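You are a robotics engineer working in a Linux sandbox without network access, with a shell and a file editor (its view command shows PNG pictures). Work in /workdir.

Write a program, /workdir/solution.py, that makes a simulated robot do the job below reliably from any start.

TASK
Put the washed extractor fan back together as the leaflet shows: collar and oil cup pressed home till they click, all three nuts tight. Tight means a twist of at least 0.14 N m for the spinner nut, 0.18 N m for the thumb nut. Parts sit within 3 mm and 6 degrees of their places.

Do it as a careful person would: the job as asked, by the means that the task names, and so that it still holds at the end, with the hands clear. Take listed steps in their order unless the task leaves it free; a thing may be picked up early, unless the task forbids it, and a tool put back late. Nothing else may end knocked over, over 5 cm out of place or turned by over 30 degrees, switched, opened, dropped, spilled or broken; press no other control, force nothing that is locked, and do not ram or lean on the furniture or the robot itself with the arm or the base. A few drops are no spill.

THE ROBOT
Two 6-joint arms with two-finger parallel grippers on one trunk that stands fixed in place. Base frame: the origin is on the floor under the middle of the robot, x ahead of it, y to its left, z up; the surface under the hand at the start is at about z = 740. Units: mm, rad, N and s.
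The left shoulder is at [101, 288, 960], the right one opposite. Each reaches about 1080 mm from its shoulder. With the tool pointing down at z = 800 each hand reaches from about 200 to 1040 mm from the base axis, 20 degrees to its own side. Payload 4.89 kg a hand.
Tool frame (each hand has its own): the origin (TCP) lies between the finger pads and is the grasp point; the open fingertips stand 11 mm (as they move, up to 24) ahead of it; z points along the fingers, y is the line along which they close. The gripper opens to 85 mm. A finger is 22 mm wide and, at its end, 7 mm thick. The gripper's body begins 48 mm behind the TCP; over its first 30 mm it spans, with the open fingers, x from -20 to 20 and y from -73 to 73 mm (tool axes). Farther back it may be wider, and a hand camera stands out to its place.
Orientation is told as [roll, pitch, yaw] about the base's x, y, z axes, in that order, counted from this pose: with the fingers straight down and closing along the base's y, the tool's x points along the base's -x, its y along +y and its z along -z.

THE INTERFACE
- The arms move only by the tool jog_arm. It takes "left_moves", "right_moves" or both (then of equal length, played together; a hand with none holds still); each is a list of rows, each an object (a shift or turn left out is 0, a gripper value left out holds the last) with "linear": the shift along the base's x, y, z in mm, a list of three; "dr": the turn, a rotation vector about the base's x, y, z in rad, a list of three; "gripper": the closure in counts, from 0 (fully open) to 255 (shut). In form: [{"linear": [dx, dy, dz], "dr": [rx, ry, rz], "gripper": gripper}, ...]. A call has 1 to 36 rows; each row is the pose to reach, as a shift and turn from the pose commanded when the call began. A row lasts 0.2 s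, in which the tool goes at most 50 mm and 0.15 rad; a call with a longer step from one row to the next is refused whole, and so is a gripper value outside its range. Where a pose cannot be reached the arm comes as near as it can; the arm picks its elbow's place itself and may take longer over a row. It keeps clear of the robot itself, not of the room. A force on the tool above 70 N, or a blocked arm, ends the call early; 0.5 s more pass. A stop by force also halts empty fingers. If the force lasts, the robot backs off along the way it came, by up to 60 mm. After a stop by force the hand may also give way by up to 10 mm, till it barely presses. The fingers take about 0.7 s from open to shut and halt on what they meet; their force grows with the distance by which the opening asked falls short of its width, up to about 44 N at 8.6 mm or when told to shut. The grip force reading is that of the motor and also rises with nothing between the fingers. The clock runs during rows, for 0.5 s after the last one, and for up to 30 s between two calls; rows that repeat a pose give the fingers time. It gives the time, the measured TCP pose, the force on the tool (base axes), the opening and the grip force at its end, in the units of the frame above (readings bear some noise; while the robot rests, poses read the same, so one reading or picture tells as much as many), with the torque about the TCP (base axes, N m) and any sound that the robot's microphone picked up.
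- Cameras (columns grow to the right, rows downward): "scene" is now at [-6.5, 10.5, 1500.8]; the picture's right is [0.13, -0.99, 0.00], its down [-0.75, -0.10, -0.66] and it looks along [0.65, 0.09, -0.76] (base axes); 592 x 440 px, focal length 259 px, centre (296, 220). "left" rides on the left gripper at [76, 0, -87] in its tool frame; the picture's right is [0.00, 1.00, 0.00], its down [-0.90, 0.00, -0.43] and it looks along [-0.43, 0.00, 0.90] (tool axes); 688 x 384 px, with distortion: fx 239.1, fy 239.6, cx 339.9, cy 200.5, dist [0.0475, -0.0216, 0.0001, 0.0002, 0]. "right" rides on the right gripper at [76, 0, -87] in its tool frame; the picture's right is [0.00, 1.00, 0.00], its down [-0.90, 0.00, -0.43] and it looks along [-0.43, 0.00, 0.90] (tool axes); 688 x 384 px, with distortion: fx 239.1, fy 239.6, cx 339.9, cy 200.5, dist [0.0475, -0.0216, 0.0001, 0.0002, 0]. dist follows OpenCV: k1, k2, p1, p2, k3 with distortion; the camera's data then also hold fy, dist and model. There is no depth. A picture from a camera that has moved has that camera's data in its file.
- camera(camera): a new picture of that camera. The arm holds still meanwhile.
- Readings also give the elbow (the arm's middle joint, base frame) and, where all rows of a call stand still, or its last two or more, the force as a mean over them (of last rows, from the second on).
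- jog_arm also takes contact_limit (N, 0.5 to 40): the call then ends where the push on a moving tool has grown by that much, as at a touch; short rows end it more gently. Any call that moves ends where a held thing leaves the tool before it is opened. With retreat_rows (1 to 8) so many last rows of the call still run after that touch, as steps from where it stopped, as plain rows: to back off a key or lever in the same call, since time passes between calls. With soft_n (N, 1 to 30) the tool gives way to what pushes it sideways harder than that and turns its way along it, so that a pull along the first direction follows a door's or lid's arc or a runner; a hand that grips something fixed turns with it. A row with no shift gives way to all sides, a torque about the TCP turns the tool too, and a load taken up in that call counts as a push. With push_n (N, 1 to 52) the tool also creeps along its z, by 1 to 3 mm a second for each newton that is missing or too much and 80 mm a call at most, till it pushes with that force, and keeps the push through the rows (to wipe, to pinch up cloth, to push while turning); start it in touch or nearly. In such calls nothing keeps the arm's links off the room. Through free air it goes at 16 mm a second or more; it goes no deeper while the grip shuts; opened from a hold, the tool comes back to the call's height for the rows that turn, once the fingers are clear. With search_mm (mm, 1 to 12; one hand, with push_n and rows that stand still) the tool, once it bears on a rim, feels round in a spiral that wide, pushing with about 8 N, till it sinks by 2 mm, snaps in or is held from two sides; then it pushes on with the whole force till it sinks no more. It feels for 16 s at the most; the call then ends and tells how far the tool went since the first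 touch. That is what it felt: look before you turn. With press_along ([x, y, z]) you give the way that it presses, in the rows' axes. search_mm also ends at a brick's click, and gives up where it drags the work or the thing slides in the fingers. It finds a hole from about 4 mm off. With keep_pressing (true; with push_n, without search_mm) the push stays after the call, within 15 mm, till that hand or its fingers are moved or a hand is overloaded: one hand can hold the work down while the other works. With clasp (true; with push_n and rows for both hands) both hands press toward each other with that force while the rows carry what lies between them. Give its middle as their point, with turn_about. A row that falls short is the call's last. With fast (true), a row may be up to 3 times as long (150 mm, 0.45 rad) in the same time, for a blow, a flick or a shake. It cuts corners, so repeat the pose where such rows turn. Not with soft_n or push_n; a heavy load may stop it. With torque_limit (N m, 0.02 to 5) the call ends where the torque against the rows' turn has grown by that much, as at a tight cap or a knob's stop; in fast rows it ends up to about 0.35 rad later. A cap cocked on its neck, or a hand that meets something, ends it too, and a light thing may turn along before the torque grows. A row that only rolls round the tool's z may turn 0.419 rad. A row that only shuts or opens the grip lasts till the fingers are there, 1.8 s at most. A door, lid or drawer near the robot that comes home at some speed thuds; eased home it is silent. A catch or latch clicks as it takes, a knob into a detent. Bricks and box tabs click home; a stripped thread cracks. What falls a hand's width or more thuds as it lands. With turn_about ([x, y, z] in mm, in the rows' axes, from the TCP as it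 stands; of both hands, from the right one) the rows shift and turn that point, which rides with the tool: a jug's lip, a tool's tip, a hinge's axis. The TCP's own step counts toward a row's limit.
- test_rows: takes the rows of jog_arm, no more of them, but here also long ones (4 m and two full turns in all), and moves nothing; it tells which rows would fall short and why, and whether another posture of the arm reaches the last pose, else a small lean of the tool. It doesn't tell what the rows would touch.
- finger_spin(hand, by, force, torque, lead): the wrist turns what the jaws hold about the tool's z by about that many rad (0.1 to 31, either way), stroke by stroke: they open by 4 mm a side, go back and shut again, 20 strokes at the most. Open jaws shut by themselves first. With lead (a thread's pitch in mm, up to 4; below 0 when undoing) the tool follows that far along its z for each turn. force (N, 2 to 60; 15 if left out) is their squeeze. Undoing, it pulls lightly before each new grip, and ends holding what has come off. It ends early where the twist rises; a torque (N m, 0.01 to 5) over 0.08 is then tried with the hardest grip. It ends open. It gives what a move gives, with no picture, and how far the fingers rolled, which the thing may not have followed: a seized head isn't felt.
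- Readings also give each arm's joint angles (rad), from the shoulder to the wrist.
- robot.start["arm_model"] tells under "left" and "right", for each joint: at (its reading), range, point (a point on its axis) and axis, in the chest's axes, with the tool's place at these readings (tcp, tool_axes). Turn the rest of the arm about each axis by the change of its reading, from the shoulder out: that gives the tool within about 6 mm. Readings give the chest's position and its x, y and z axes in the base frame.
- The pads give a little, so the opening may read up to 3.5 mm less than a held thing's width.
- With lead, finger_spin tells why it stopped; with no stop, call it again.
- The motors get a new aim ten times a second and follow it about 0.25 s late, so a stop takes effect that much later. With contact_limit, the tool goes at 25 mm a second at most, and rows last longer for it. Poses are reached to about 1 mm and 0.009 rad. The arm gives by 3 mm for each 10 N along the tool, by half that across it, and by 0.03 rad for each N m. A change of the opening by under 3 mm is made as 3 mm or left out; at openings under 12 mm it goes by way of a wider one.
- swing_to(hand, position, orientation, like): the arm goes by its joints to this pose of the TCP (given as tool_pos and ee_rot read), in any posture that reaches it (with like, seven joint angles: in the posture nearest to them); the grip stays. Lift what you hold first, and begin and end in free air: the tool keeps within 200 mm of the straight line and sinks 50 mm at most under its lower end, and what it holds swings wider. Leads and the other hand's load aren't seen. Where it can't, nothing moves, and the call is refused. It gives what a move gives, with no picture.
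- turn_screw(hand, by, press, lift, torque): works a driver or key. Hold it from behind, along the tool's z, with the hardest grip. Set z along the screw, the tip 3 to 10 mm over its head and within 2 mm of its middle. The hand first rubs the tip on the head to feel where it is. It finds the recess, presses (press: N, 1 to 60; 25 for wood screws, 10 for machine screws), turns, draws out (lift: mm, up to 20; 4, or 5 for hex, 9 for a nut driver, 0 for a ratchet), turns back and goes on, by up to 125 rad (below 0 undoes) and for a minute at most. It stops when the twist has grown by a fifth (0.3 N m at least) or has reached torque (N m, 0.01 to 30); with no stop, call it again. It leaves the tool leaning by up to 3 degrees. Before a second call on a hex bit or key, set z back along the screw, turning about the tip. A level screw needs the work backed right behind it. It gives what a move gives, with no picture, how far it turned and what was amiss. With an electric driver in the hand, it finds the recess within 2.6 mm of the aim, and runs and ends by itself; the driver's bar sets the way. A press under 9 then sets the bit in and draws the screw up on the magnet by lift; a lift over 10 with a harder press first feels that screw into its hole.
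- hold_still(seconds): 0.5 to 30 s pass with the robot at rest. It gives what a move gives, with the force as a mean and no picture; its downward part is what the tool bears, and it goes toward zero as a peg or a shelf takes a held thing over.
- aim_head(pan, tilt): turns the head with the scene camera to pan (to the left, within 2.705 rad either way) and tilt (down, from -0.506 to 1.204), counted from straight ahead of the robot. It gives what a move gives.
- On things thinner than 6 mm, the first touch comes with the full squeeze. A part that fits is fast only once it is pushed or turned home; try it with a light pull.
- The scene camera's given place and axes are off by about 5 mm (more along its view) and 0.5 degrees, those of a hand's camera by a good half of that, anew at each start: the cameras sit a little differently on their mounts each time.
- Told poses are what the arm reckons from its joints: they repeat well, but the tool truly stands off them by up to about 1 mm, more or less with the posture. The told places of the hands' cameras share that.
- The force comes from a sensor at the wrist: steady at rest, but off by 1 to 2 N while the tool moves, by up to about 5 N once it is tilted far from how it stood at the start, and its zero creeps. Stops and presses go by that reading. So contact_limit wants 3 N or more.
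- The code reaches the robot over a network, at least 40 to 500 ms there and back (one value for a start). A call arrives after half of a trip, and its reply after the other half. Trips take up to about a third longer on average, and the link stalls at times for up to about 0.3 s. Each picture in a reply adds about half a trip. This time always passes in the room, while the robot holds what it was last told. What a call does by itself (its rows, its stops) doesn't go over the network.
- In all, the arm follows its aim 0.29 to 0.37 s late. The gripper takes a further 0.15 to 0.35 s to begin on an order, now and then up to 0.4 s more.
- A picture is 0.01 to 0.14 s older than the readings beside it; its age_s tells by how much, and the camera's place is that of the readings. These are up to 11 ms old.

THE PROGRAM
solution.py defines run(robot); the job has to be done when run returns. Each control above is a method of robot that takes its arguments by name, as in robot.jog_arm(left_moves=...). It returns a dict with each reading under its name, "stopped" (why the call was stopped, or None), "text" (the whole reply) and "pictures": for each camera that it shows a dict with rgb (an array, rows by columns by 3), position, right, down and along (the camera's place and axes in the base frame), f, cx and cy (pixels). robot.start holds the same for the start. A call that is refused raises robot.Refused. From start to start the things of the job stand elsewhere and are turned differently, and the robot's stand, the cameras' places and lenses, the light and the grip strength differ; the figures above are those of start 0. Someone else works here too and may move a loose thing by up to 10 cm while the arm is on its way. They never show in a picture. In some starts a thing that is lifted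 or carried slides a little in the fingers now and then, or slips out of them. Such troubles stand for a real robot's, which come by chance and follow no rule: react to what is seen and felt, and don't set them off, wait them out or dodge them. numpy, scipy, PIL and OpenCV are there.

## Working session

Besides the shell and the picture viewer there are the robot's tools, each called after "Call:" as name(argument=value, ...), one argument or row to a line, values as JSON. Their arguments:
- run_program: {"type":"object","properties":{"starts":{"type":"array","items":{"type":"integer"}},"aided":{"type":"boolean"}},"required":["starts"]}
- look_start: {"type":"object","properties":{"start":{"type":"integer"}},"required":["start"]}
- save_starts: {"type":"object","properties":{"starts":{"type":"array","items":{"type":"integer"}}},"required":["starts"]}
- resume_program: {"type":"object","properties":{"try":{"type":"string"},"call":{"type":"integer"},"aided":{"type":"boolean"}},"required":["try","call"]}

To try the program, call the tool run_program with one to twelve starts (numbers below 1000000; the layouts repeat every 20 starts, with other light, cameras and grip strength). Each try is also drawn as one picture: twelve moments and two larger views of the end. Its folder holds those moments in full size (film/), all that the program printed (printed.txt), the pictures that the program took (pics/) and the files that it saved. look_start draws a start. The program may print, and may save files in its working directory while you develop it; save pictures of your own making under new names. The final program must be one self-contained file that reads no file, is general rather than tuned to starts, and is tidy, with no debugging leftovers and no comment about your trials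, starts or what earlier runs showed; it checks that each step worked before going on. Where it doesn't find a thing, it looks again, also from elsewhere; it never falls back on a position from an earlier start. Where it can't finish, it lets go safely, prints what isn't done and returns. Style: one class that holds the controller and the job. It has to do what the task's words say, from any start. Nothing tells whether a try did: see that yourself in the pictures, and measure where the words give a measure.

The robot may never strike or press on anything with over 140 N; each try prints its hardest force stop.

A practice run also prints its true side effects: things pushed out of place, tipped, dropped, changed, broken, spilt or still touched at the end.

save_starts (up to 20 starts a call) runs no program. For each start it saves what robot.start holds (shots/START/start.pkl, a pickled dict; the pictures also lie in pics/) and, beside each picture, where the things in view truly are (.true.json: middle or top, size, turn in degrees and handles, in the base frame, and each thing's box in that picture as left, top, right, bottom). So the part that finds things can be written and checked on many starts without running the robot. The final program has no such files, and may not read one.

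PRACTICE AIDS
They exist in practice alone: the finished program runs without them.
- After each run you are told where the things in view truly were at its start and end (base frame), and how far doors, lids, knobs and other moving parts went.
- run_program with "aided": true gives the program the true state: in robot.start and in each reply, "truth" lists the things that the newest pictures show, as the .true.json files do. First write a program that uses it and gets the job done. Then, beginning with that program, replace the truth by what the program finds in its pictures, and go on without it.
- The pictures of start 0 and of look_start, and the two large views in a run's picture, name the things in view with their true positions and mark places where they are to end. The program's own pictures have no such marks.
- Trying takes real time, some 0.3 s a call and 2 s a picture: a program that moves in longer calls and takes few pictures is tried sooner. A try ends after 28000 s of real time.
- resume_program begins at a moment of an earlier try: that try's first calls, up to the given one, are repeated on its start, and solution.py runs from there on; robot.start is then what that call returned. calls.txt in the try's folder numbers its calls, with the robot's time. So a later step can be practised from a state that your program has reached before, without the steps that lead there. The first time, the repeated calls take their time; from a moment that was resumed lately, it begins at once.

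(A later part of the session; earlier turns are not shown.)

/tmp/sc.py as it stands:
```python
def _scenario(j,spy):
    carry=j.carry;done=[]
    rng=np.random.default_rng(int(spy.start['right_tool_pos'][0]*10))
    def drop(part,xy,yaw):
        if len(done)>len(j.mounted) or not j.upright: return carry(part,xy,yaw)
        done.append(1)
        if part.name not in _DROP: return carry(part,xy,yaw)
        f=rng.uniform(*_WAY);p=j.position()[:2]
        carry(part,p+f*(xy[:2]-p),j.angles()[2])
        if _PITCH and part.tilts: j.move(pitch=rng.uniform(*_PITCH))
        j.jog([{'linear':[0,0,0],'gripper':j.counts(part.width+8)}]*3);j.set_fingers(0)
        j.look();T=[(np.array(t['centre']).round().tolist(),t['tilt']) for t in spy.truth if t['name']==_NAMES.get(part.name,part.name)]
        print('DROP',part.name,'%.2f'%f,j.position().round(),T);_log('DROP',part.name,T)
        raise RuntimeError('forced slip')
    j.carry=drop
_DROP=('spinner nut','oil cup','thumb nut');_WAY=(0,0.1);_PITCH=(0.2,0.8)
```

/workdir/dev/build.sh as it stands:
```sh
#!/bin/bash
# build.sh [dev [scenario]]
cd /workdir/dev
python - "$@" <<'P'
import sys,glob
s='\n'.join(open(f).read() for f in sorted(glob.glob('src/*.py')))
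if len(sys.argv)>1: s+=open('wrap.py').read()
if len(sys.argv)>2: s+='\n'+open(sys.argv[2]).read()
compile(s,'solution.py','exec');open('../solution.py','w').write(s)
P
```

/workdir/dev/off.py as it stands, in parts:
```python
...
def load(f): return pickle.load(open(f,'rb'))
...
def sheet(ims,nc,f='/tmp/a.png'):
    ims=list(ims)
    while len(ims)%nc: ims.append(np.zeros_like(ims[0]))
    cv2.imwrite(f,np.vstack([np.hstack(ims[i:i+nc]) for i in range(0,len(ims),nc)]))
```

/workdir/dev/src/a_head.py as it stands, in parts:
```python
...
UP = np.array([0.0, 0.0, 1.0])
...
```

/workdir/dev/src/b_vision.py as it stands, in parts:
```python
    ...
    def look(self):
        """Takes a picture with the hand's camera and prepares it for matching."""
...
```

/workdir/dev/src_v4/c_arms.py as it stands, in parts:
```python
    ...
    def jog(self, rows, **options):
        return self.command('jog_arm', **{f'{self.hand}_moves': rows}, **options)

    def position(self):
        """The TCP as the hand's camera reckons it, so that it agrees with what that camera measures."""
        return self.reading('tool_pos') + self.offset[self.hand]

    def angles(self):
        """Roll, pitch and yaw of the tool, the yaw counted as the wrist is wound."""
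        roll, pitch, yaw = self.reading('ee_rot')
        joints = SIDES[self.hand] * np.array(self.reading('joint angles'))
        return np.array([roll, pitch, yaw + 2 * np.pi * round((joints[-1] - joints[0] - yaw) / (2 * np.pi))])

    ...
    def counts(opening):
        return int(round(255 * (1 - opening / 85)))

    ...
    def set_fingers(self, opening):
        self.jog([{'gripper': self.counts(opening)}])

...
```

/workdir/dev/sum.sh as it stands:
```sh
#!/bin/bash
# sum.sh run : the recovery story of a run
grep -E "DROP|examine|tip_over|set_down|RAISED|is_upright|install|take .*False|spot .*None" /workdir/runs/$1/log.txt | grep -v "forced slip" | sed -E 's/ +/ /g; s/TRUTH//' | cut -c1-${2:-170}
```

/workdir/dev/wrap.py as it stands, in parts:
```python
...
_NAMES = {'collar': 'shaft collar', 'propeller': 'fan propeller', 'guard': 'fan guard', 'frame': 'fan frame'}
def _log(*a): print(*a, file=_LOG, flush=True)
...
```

View /workdir/runs/029_start27/film.png

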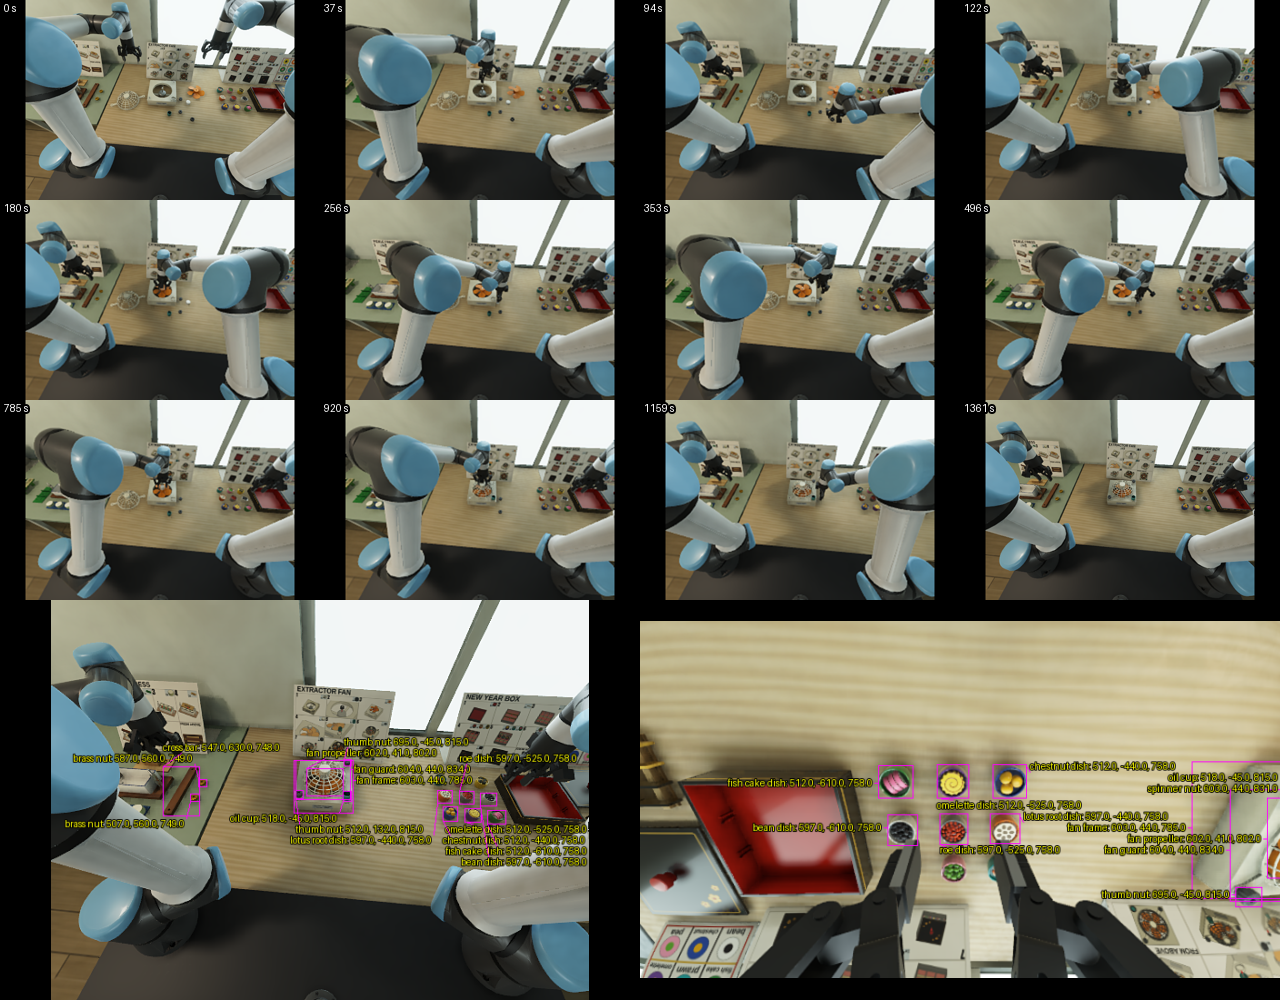

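```bash
cd /workdir/dev; cp -r src src_v5; cat > sc6.py <<'E'
def _scenario(j,spy):
    carry=j.carry;done=[]
    rng=np.random.default_rng(int(spy.start['right_tool_pos'][0]*10)+_SEED)
    drops=_SETS[rng.integers(len(_SETS))]
    def drop(part,xy,yaw):
        if len(done)>len(j.mounted) or not j.upright: return carry(part,xy,yaw)
        done.append(1)
        if part.name not in drops: return carry(part,xy,yaw)
        p=j.position()[:2];d=p-xy[:2];d=d/np.linalg.norm(d)*rng.uniform(*_DIST)
        carry(part,xy[:2]+d,j.angles()[2])
        j.jog([{'linear':[0,0,0],'gripper':j.counts(part.width+8)}]*3);j.set_fingers(0)
        j.look();T=[((np.array(t['centre'])-j.frame_pose[:3]).round().tolist(),t['tilt']) for t in spy.truth if t['name']==_NAMES.get(part.name,part.name)]
        print('DROP',part.name,d.round(),'p%d'%spy.n,T);_log('DROP',part.name,T)
        raise RuntimeError('forced slip')
    j.carry=drop
    fetch=j.fetch;fails=[]
    def f(part,place):
        try: return fetch(part,place)
        except RuntimeError as e:
            if 'picked up' in str(e): raise KeyboardInterrupt
            raise
    j.fetch=f
    run=j.run
    def r():
        try: run()
        except KeyboardInterrupt: print('GAVE UP')
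    j.run=r
E
(cat sc6.py; echo "_SETS=[('collar','thumb nut'),('propeller','thumb nut'),('spinner nut','thumb nut'),('oil cup','guard'),('guard','thumb nut')];_DIST=(30,130);_SEED=0") > /tmp/sc.py; ./build.sh dev /tmp/sc.py
```

```text
(no output)
```

Call:
run_program(
  starts=[0,1,2,4,5,6,9,10],
  aided=true,
)

```text
start 0: the program ran to its end; ended at 464 s after 279 calls; force stops 0; side effects: none; picture: runs/030_start0/film.png
truly, at the start (base frame, mm): fan frame middle [647.0, 122.0, 785.0], turned -97.0 degrees; fan propeller middle [674.0, -232.0, 756.0], turned -38.0 degrees; fan guard middle [757.0, 420.0, 774.0], turned 107.0 degrees; shaft collar middle [673.0, -85.0, 746.0], turned 141.0 degrees; spinner nut middle [546.0, -89.0, 753.0], turned 32.0 degrees; oil cup middle [434.0, 109.0, 755.0], turned 35.0 degrees; thumb nut middle [480.0, 244.0, 750.0], turned 180.0 degrees; thumb nut middle [409.0, 314.0, 750.0], turned 56.0 degrees; brass nut middle [507.0, 610.0, 749.0], turned -90.0 degrees; brass nut middle [587.0, 610.0, 749.0], turned -90.0 degrees; leaflet middle [893.0, 54.0, 873.0], turned -89.0 degrees; cross bar middle [547.0, 680.0, 748.0], turned 0.0 degrees
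truly, at the end (base frame, mm): fan frame middle [647.0, 121.0, 785.0], turned -97.0 degrees; fan propeller middle [655.0, 71.0, 829.0], turned -47.0 degrees; fan guard middle [757.0, 420.0, 774.0], turned 107.0 degrees; shaft collar middle [647.0, 121.0, 780.0], turned 136.0 degrees; spinner nut middle [546.0, -89.0, 753.0], turned 32.0 degrees; oil cup middle [434.0, 109.0, 755.0], turned 35.0 degrees; thumb nut middle [480.0, 244.0, 750.0], turned 180.0 degrees; thumb nut middle [409.0, 314.0, 750.0], turned 56.0 degrees; leaflet middle [893.0, 54.0, 873.0], turned -89.0 degrees; prawn dish middle [682.0, -390.0, 758.0], turned 70.0 degrees; lotus root dish middle [597.0, -390.0, 758.0], turned -170.0 degrees; pea dish middle [682.0, -475.0, 758.0], turned -10.0 degrees
DROP propeller [  3. -48.] p21 [([9.0, -52.0, 89.0], 16)]
Mishap: forced slip.
GAVE UP

start 1: the program ran to its end; ended at 445 s after 253 calls; force stops 0; side effects: none; picture: runs/030_start1/film.png
truly, at the start (base frame, mm): fan frame middle [643.0, -15.0, 785.0], turned 6.0 degrees; fan propeller middle [656.0, -327.0, 756.0], turned -46.0 degrees; fan guard middle [782.0, 283.0, 774.0], turned -115.0 degrees; shaft collar middle [450.0, -23.0, 746.0], turned -99.0 degrees; spinner nut middle [488.0, -94.0, 753.0], turned -165.0 degrees; oil cup middle [488.0, -196.0, 755.0], turned 113.0 degrees; thumb nut middle [440.0, 83.0, 750.0], turned 13.0 degrees; thumb nut middle [407.0, 166.0, 750.0], turned -52.0 degrees; brass nut middle [587.0, 510.0, 749.0], turned -90.0 degrees; brass nut middle [507.0, 510.0, 749.0], turned -90.0 degrees; leaflet middle [885.0, -125.0, 873.0], turned -88.0 degrees
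truly, at the end (base frame, mm): fan frame middle [643.0, -15.0, 785.0], turned 6.0 degrees; fan propeller middle [656.0, -327.0, 756.0], turned -46.0 degrees; fan guard middle [782.0, 283.0, 774.0], turned -115.0 degrees; shaft collar middle [580.0, -17.0, 750.0], turned -107.0 degrees; spinner nut middle [488.0, -94.0, 753.0], turned -165.0 degrees; oil cup middle [488.0, -196.0, 755.0], turned 113.0 degrees; thumb nut middle [440.0, 83.0, 750.0], turned 13.0 degrees; thumb nut middle [360.0, 231.0, 750.0], turned -52.0 degrees; leaflet middle [885.0, -125.0, 873.0], turned -88.0 degrees
EVENT 46 95.6 thud None [580.3, -17.9, 871.6]
DROP collar [-64.  -3.] p15 [([-63.0, -1.0, 10.0], 0)]
Mishap: forced slip.
GAVE UP

start 2: the program ran to its end; ended at 901 s after 432 calls; force stops 0; side effects: none; picture: runs/030_start2/film.png
truly, at the start (base frame, mm): fan frame middle [596.0, 95.0, 785.0], turned -85.0 degrees; fan propeller middle [663.0, -196.0, 756.0], turned -33.0 degrees; fan guard middle [719.0, 361.0, 774.0], turned -83.0 degrees; shaft collar middle [758.0, -29.0, 746.0], turned -107.0 degrees; spinner nut middle [426.0, 89.0, 753.0], turned -75.0 degrees; oil cup middle [404.0, -274.0, 755.0], turned -36.0 degrees; thumb nut middle [464.0, 290.0, 750.0], turned 90.0 degrees; thumb nut middle [362.0, 75.0, 750.0], turned 41.0 degrees; brass nut middle [507.0, 560.0, 749.0], turned -90.0 degrees; brass nut middle [587.0, 560.0, 749.0], turned -90.0 degrees; cross bar middle [547.0, 630.0, 748.0], turned 0.0 degrees; radish round middle [422.0, 746.0, 757.0], turned -90.0 degrees
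truly, at the end (base frame, mm): fan frame middle [596.0, 95.0, 785.0], turned -85.0 degrees; fan propeller middle [598.0, 97.0, 802.0], turned -34.0 degrees; fan guard middle [608.0, 147.0, 836.0], turned -87.0 degrees; spinner nut middle [596.0, 95.0, 831.0], turned -67.0 degrees; oil cup middle [518.0, 0.0, 815.0], turned -37.0 degrees; thumb nut middle [464.0, 290.0, 750.0], turned 90.0 degrees; thumb nut middle [362.0, 75.0, 750.0], turned 41.0 degrees; prawn dish middle [682.0, -440.0, 758.0], turned 70.0 degrees; lotus root dish middle [597.0, -440.0, 758.0], turned -170.0 degrees; pea dish middle [682.0, -525.0, 758.0], turned -10.0 degrees; roe dish middle [597.0, -525.0, 758.0], turned -130.0 degrees; chestnut dish middle [512.0, -440.0, 758.0], turned -50.0 degrees; kelp dish middle [682.0, -610.0, 758.0], turned 150.0 degrees; brass nut middle [587.0, 560.0, 749.0], turned -90.0 degrees; leaflet middle [891.0, -10.0, 873.0], turned -90.0 degrees; omelette dish middle [512.0, -525.0, 758.0], turned 110.0 degrees
EVENT 110 193.6 None stopped in row 4 (right hand): the held thing left the tool; the commanded pose  [426.2, 88.0, 868.0]
Mishap: stopped in row 4 (right hand): the held thing left the tool; the commanded pose is now the measured one.
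DROP guard [32. 69.] p50 [([12.0, 52.0, 96.0], 2)]
Mishap: forced slip.
GAVE UP

start 4: the program ran to its end; ended at 1067 s after 485 calls; force stops 0; side effects: none; picture: runs/030_start4/film.png
truly, at the start (base frame, mm): fan frame middle [730.0, 57.0, 785.0], turned -83.0 degrees; fan propeller middle [779.0, -290.0, 756.0], turned -93.0 degrees; fan guard middle [699.0, 352.0, 774.0], turned 167.0 degrees; shaft collar middle [613.0, -116.0, 746.0], turned -80.0 degrees; spinner nut middle [580.0, -311.0, 753.0], turned 163.0 degrees; oil cup middle [785.0, -100.0, 755.0], turned 151.0 degrees; thumb nut middle [498.0, 348.0, 750.0], turned 155.0 degrees; thumb nut middle [506.0, 140.0, 750.0], turned -124.0 degrees; brass nut middle [687.0, 560.0, 749.0], turned -90.0 degrees; brass nut middle [607.0, 560.0, 749.0], turned -90.0 degrees; cross bar middle [647.0, 630.0, 748.0], turned 0.0 degrees
truly, at the end (base frame, mm): fan frame middle [730.0, 58.0, 785.0], turned -83.0 degrees; fan propeller middle [733.0, 57.0, 802.0], turned -93.0 degrees; fan guard middle [723.0, 101.0, 836.0], turned 164.0 degrees; spinner nut middle [730.0, 58.0, 831.0], turned 170.0 degrees; oil cup middle [654.0, -39.0, 815.0], turned 68.0 degrees; thumb nut middle [498.0, 348.0, 750.0], turned 155.0 degrees; thumb nut middle [506.0, 140.0, 750.0], turned -124.0 degrees; leaflet middle [991.0, -10.0, 873.0], turned -90.0 degrees; prawn dish middle [782.0, -440.0, 758.0], turned 70.0 degrees; lotus root dish middle [697.0, -440.0, 758.0], turned -170.0 degrees; chestnut dish middle [612.0, -440.0, 758.0], turned -50.0 degrees
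DROP oil cup [ 53. -25.] p35 [([-63.0, -328.0, 15.0], 90)]
Mishap: forced slip.
DROP guard [-13.  43.] p72 [([-7.0, 44.0, 96.0], 1)]
Mishap: forced slip.
GAVE UP

start 5: the program ran to its end; ended at 1302 s after 449 calls; force stops 0; side effects: none; picture: runs/030_start5/film.png
truly, at the start (base frame, mm): fan frame middle [775.0, 76.0, 785.0], turned 1.0 degrees; fan propeller middle [774.0, -189.0, 756.0], turned 112.0 degrees; fan guard middle [742.0, 368.0, 774.0], turned 80.0 degrees; shaft collar middle [616.0, 187.0, 746.0], turned -54.0 degrees; spinner nut middle [635.0, -261.0, 753.0], turned 31.0 degrees; oil cup middle [641.0, -84.0, 755.0], turned -108.0 degrees; thumb nut middle [626.0, 60.0, 750.0], turned -77.0 degrees; thumb nut middle [509.0, 238.0, 750.0], turned 48.0 degrees; brass nut middle [657.0, 560.0, 749.0], turned -90.0 degrees; chestnut dish middle [662.0, -440.0, 758.0], turned -50.0 degrees; brass nut middle [737.0, 560.0, 749.0], turned -90.0 degrees; lotus root dish middle [747.0, -440.0, 758.0], turned -170.0 degrees; cross bar middle [697.0, 630.0, 748.0], turned 0.0 degrees
truly, at the end (base frame, mm): fan frame middle [775.0, 75.0, 785.0], turned 1.0 degrees; fan propeller middle [772.0, 75.0, 802.0], turned 112.0 degrees; fan guard middle [775.0, 76.0, 834.0], turned 1.0 degrees; shaft collar middle [775.0, 75.0, 780.0], turned -54.0 degrees; spinner nut middle [775.0, 75.0, 831.0], turned 41.0 degrees; oil cup middle [863.0, -10.0, 815.0], turned -124.0 degrees; thumb nut middle [686.0, -16.0, 815.0], turned -90.0 degrees; thumb nut middle [863.0, 167.0, 815.0], turned 179.0 degrees; omelette dish middle [662.0, -525.0, 758.0], turned 110.0 degrees; brass nut middle [657.0, 560.0, 749.0], turned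 -90.0 degrees; chestnut dish middle [662.0, -440.0, 758.0], turned -50.0 degrees; fish cake dish middle [662.0, -610.0, 758.0], turned 30.0 degrees; radish round middle [572.0, 746.0, 757.0], turned -90.0 degrees; cross bar middle [697.0, 630.0, 748.0], turned 0.0 degrees; roe dish middle [747.0, -525.0, 758.0], turned -130.0 degrees; brass nut middle [737.0, 560.0, 749.0], turned -90.0 degrees
DROP spinner nut [-35. -84.] p32 [([-37.0, -84.0, 73.0], 0)]
Mishap: forced slip.
DROP thumb nut [-96.  19.] p64 [([-149.0, -16.0, 10.0], 0), ([-48.0, 226.0, 10.0], 180)]
Mishap: forced slip.
EVENT 399 1056.2 thud None [617.3, 71.0, 911.7]
DROP thumb nut [-70.  88.] p100 [([-160.0, -11.0, 10.0], 0), ([88.0, 91.0, 75.0], 0)]
Mishap: forced slip.

start 6: the program ran to its end; ended at 1123 s after 517 calls; force stops 0; side effects: fan frame is still touched; picture: runs/030_start6/film.png
truly, at the start (base frame, mm): fan frame middle [726.0, -33.0, 785.0], turned -90.0 degrees; fan propeller middle [745.0, -282.0, 756.0], turned -91.0 degrees; fan guard middle [516.0, 233.0, 774.0], turned 89.0 degrees; shaft collar middle [547.0, -322.0, 746.0], turned 40.0 degrees; spinner nut middle [627.0, -236.0, 753.0], turned 167.0 degrees; oil cup middle [448.0, -301.0, 755.0], turned 112.0 degrees; thumb nut middle [466.0, 41.0, 750.0], turned -72.0 degrees; thumb nut middle [525.0, -34.0, 750.0], turned 110.0 degrees; lotus root dish middle [697.0, -540.0, 758.0], turned -170.0 degrees; chestnut dish middle [612.0, -540.0, 758.0], turned -50.0 degrees; prawn dish middle [782.0, -540.0, 758.0], turned 70.0 degrees; brass nut middle [607.0, 460.0, 749.0], turned -90.0 degrees; roe dish middle [697.0, -625.0, 758.0], turned -130.0 degrees; omelette dish middle [612.0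, -625.0, 758.0], turned 110.0 degrees; leaflet middle [996.0, -96.0, 873.0], turned -91.0 degrees; pea dish middle [782.0, -625.0, 758.0], turned -10.0 degrees
truly, at the end (base frame, mm): fan frame middle [726.0, -33.0, 785.0], turned -90.0 degrees; fan propeller middle [729.0, -33.0, 802.0], turned -91.0 degrees; fan guard middle [726.0, -33.0, 834.0], turned 89.0 degrees; spinner nut middle [726.0, -33.0, 831.0], turned 171.0 degrees; oil cup middle [638.0, -119.0, 815.0], turned 101.0 degrees; thumb nut middle [712.0, -157.0, 753.0], turned 79.0 degrees; thumb nut middle [525.0, -34.0, 750.0], turned 110.0 degrees; radish round middle [522.0, 646.0, 757.0], turned -90.0 degrees; leaflet middle [996.0, -96.0, 873.0], turned -91.0 degrees; brass nut middle [607.0, 460.0, 749.0], turned -90.0 degrees; cross bar middle [647.0, 530.0, 748.0], turned 0.0 degrees; small cutting board middle [522.0, 720.0, 743.0], turned -90.0 degrees; brass nut middle [687.0, 460.0, 749.0], turned -90.0 degrees; press tub middle [647.0, 720.0, 799.0], turned -90.0 degrees; lotus root dish middle [697.0, -540.0, 758.0], turned -170.0 degrees; prawn dish middle [782.0, -540.0, 758.0], turned 70.0 degrees
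DROP spinner nut [-49. -99.] p28 [([-48.0, -98.0, 73.0], 0)]
Mishap: forced slip.
DROP thumb nut [-69.  32.] p57 [([-15.0, -123.0, 13.0], 90), ([-202.0, 0.0, 10.0], 0)]
Mishap: forced slip.
GAVE UP

start 9: the program ran to its end; ended at 622 s after 341 calls; force stops 0; side effects: fan propeller is still touched; picture: runs/030_start9/film.png
truly, at the start (base frame, mm): fan frame middle [723.0, 23.0, 785.0], turned -91.0 degrees; fan propeller middle [779.0, -202.0, 756.0], turned -62.0 degrees; fan guard middle [784.0, 288.0, 774.0], turned -10.0 degrees; shaft collar middle [529.0, 79.0, 746.0], turned 11.0 degrees; spinner nut middle [575.0, -135.0, 753.0], turned 112.0 degrees; oil cup middle [583.0, -229.0, 755.0], turned 34.0 degrees; thumb nut middle [575.0, 6.0, 750.0], turned 176.0 degrees; thumb nut middle [578.0, 182.0, 750.0], turned -64.0 degrees; chestnut dish middle [612.0, -490.0, 758.0], turned -50.0 degrees; brass nut middle [607.0, 510.0, 749.0], turned -90.0 degrees; lotus root dish middle [697.0, -490.0, 758.0], turned -170.0 degrees; leaflet middle [995.0, -78.0, 873.0], turned -88.0 degrees; brass nut middle [687.0, 510.0, 749.0], turned -90.0 degrees; prawn dish middle [782.0, -490.0, 758.0], turned 70.0 degrees
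truly, at the end (base frame, mm): fan frame middle [723.0, 23.0, 785.0], turned -91.0 degrees; fan propeller middle [760.0, -135.0, 785.0], turned -56.0 degrees; fan guard middle [784.0, 288.0, 774.0], turned -10.0 degrees; shaft collar middle [723.0, 23.0, 780.0], turned 73.0 degrees; spinner nut middle [575.0, -135.0, 753.0], turned 112.0 degrees; oil cup middle [583.0, -229.0, 755.0], turned 34.0 degrees; thumb nut middle [575.0, 6.0, 750.0], turned 176.0 degrees; thumb nut middle [578.0, 182.0, 750.0], turned -64.0 degrees; leaflet middle [995.0, -78.0, 873.0], turned -88.0 degrees; brass nut middle [607.0, 510.0, 749.0], turned -90.0 degrees; radish round middle [522.0, 696.0, 757.0], turned -90.0 degrees; cross bar middle [647.0, 580.0, 748.0], turned 0.0 degrees; brass nut middle [687.0, 510.0, 749.0], turned -90.0 degrees; small cutting board middle [522.0, 770.0, 743.0], turned -90.0 degrees; press tub middle [647.0, 770.0, 799.0], turned -90.0 degrees
DROP propeller [  29. -120.] p25 [([27.0, -154.0, 46.0], 32)]
Mishap: forced slip.
GAVE UP

start 10: the program ran to its end; ended at 921 s after 439 calls; force stops 0; side effects: none; picture: runs/030_start10/film.png
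truly, at the start (base frame, mm): fan frame middle [657.0, -50.0, 785.0], turned -90.0 degrees; fan propeller middle [613.0, -361.0, 756.0], turned -172.0 degrees; fan guard middle [736.0, 289.0, 774.0], turned 68.0 degrees; shaft collar middle [478.0, 46.0, 746.0], turned -130.0 degrees; spinner nut middle [512.0, -86.0, 753.0], turned 169.0 degrees; oil cup middle [527.0, -245.0, 755.0], turned -157.0 degrees; thumb nut middle [723.0, 102.0, 750.0], turned 90.0 degrees; thumb nut middle [419.0, 156.0, 750.0], turned 36.0 degrees; brass nut middle [637.0, 460.0, 749.0], turned -90.0 degrees; brass nut middle [557.0, 460.0, 749.0], turned -90.0 degrees; cross bar middle [597.0, 530.0, 748.0], turned 0.0 degrees; lotus root dish middle [647.0, -540.0, 758.0], turned -170.0 degrees; chestnut dish middle [562.0, -540.0, 758.0], turned -50.0 degrees
truly, at the end (base frame, mm): fan frame middle [657.0, -50.0, 785.0], turned -90.0 degrees; fan propeller middle [657.0, -53.0, 802.0], turned -172.0 degrees; fan guard middle [664.0, -14.0, 836.0], turned 73.0 degrees; spinner nut middle [657.0, -50.0, 831.0], turned 176.0 degrees; oil cup middle [570.0, -137.0, 815.0], turned -162.0 degrees; thumb nut middle [723.0, 102.0, 750.0], turned 90.0 degrees; thumb nut middle [419.0, 156.0, 750.0], turned 36.0 degrees; brass nut middle [637.0, 460.0, 749.0], turned -90.0 degrees; prawn dish middle [732.0, -540.0, 758.0], turned 70.0 degrees; leaflet middle [941.0, -110.0, 873.0], turned -90.0 degrees; lotus root dish middle [647.0, -540.0, 758.0], turned -170.0 degrees; brass nut middle [557.0, 460.0, 749.0], turned -90.0 degrees; cross bar middle [597.0, 530.0, 748.0], turned 0.0 degrees; chestnut dish middle [562.0, -540.0, 758.0], turned -50.0 degrees; pea dish middle [732.0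, -625.0, 758.0], turned -10.0 degrees; roe dish middle [647.0, -625.0, 758.0], turned -130.0 degrees
EVENT 152 406.7 thud None [536.7, -221.6, 897.1]
DROP oil cup [-34. -84.] p37 [([-120.0, -174.0, 15.0], 0)]
Mishap: forced slip.
DROP guard [ 8. 35.] p53 [([7.0, 36.0, 96.0], 2)]
Mishap: forced slip.
GAVE UP
```

```bash
cd /workdir/dev; ./sum.sh 030_start6 150 | tail -22; grep -E "grip_plan|touch None|-> None $" ../runs/030_start6/log.txt | tail -12 | cut -c1-170; cat > /tmp/t.py <<'E'
import sys;sys.path.insert(0,'/workdir/dev')
from off import *
ims=[]
for r,n in (('0',25),('9',29),('2',54),('1',19),('6',62),('10',57)):
    d=load('/workdir/runs/030_start%s/p%03d.pkl'%(r,n));ims.append(d['pic']['rgb'][::-1,::-1,::-1][:,100:600])
sheet(ims,3)
E
python /tmp/t.py
```

```text
 #330 p82 t770 take r (thumb nut) -> False 
 #345 p87 t793 examine r (thumb nut) -> (thumb nut [ 707.2 -153.9 740. 80. ]) 
 #348 p87 t804 take r (thumb nut) -> False 
 #362 p92 t826 examine r (thumb nut) -> (thumb nut [ 707.3 -158.9 740. 60. ]) 
 #366 p92 t838 take r (thumb nut) -> False 
 #381 p97 t862 examine r (thumb nut) -> (thumb nut [ 706.2 -158.9 740. 55. ]) 
 #385 p97 t874 take r (thumb nut) -> False 
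 #400 p102 t897 examine r (thumb nut) -> (thumb nut [ 708.2 -158.9 740. 60. ]) 
 #404 p102 t910 take r (thumb nut) -> False 
 #419 p107 t933 examine r (thumb nut) -> (thumb nut [ 707.1 -158.9 740. 55. ]) 
 #423 p107 t946 take r (thumb nut) -> False 
 #438 p112 t969 examine r (thumb nut) -> (thumb nut [ 706. -158.9 740. 55. ]) 
 #442 p112 t982 take r (thumb nut) -> False 
 #457 p117 t1005 examine r (thumb nut) -> (thumb nut [ 706.7 -159.5 740. 55. ]) 
 #461 p117 t1017 take r (thumb nut) -> False 
 #476 p122 t1041 examine r (thumb nut) -> (thumb nut [ 708.1 -159.4 740. 60. ]) 
 #480 p122 t1053 take r (thumb nut) -> False 
 #495 p127 t1077 examine r (thumb nut) -> (thumb nut [ 707. -159.4 740. 60. ]) 
 #499 p127 t1089 take r (thumb nut) -> False 
 #514 p132 t1112 examine r (thumb nut) -> (thumb nut [ 707.1 -153.4 740. 80. ]) 
 #517 p132 t1123 take r (thumb nut) -> False 
 #517 p132 fetch (thumb nut [90. 90.]) RAISED the thumb nut could not be picked up
   #420 p107 t933 grip_plan r (thumb nut) -> (-2.18 -5.00) 
      #423 jog_arm t946 {'contact_limit': 6} [710.4, -153.7, 821.2] [-0.003, 0.0, -2.183] F [-0.6, 0.3, 2.3] w 45.2 stopped in row 25 (right hand): touch None 
   #439 p112 t969 grip_plan r (thumb nut) -> (-2.18 -5.00) 
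      #442 jog_arm t982 {'contact_limit': 6} [708.6, -153.6, 821.5] [0.0, -0.002, -2.182] F [-0.2, 0.8, 1.9] w 45.2 stopped in row 25 (right hand): touch None 
   #458 p117 t1005 grip_plan r (thumb nut) -> (-2.18 -5.00) 
      #461 jog_arm t1017 {'contact_limit': 6} [709.5, -153.9, 821.4] [-0.002, 0.004, -2.18] F [-0.3, 0.8, 1.8] w 45.2 stopped in row 25 (right hand): touch None 
   #477 p122 t1041 grip_plan r (thumb nut) -> (-2.09 -5.00) 
      #480 jog_arm t1053 {'contact_limit': 6} [710.8, -154.2, 821.4] [-0.003, -0.002, -2.094] F [-0.6, 0.9, 1.7] w 45.2 stopped in row 25 (right hand): touch None 
   #496 p127 t1077 grip_plan r (thumb nut) -> (-2.09 -5.00) 
      #499 jog_arm t1089 {'contact_limit': 6} [709.5, -153.4, 821.3] [-0.001, 0.004, -2.089] F [0.3, 1.2, 1.5] w 45.2 stopped in row 25 (right hand): touch None 
   #515 p132 t1112 grip_plan r (thumb nut) -> (-1.75 -5.00) 
      #517 jog_arm t1123 {'contact_limit': 6} [708.4, -147.6, 821.3] [-0.002, 0.002, -1.738] F [-0.6, 1.0, 1.9] w 45.2 stopped in row 25 (right hand): touch None 
```

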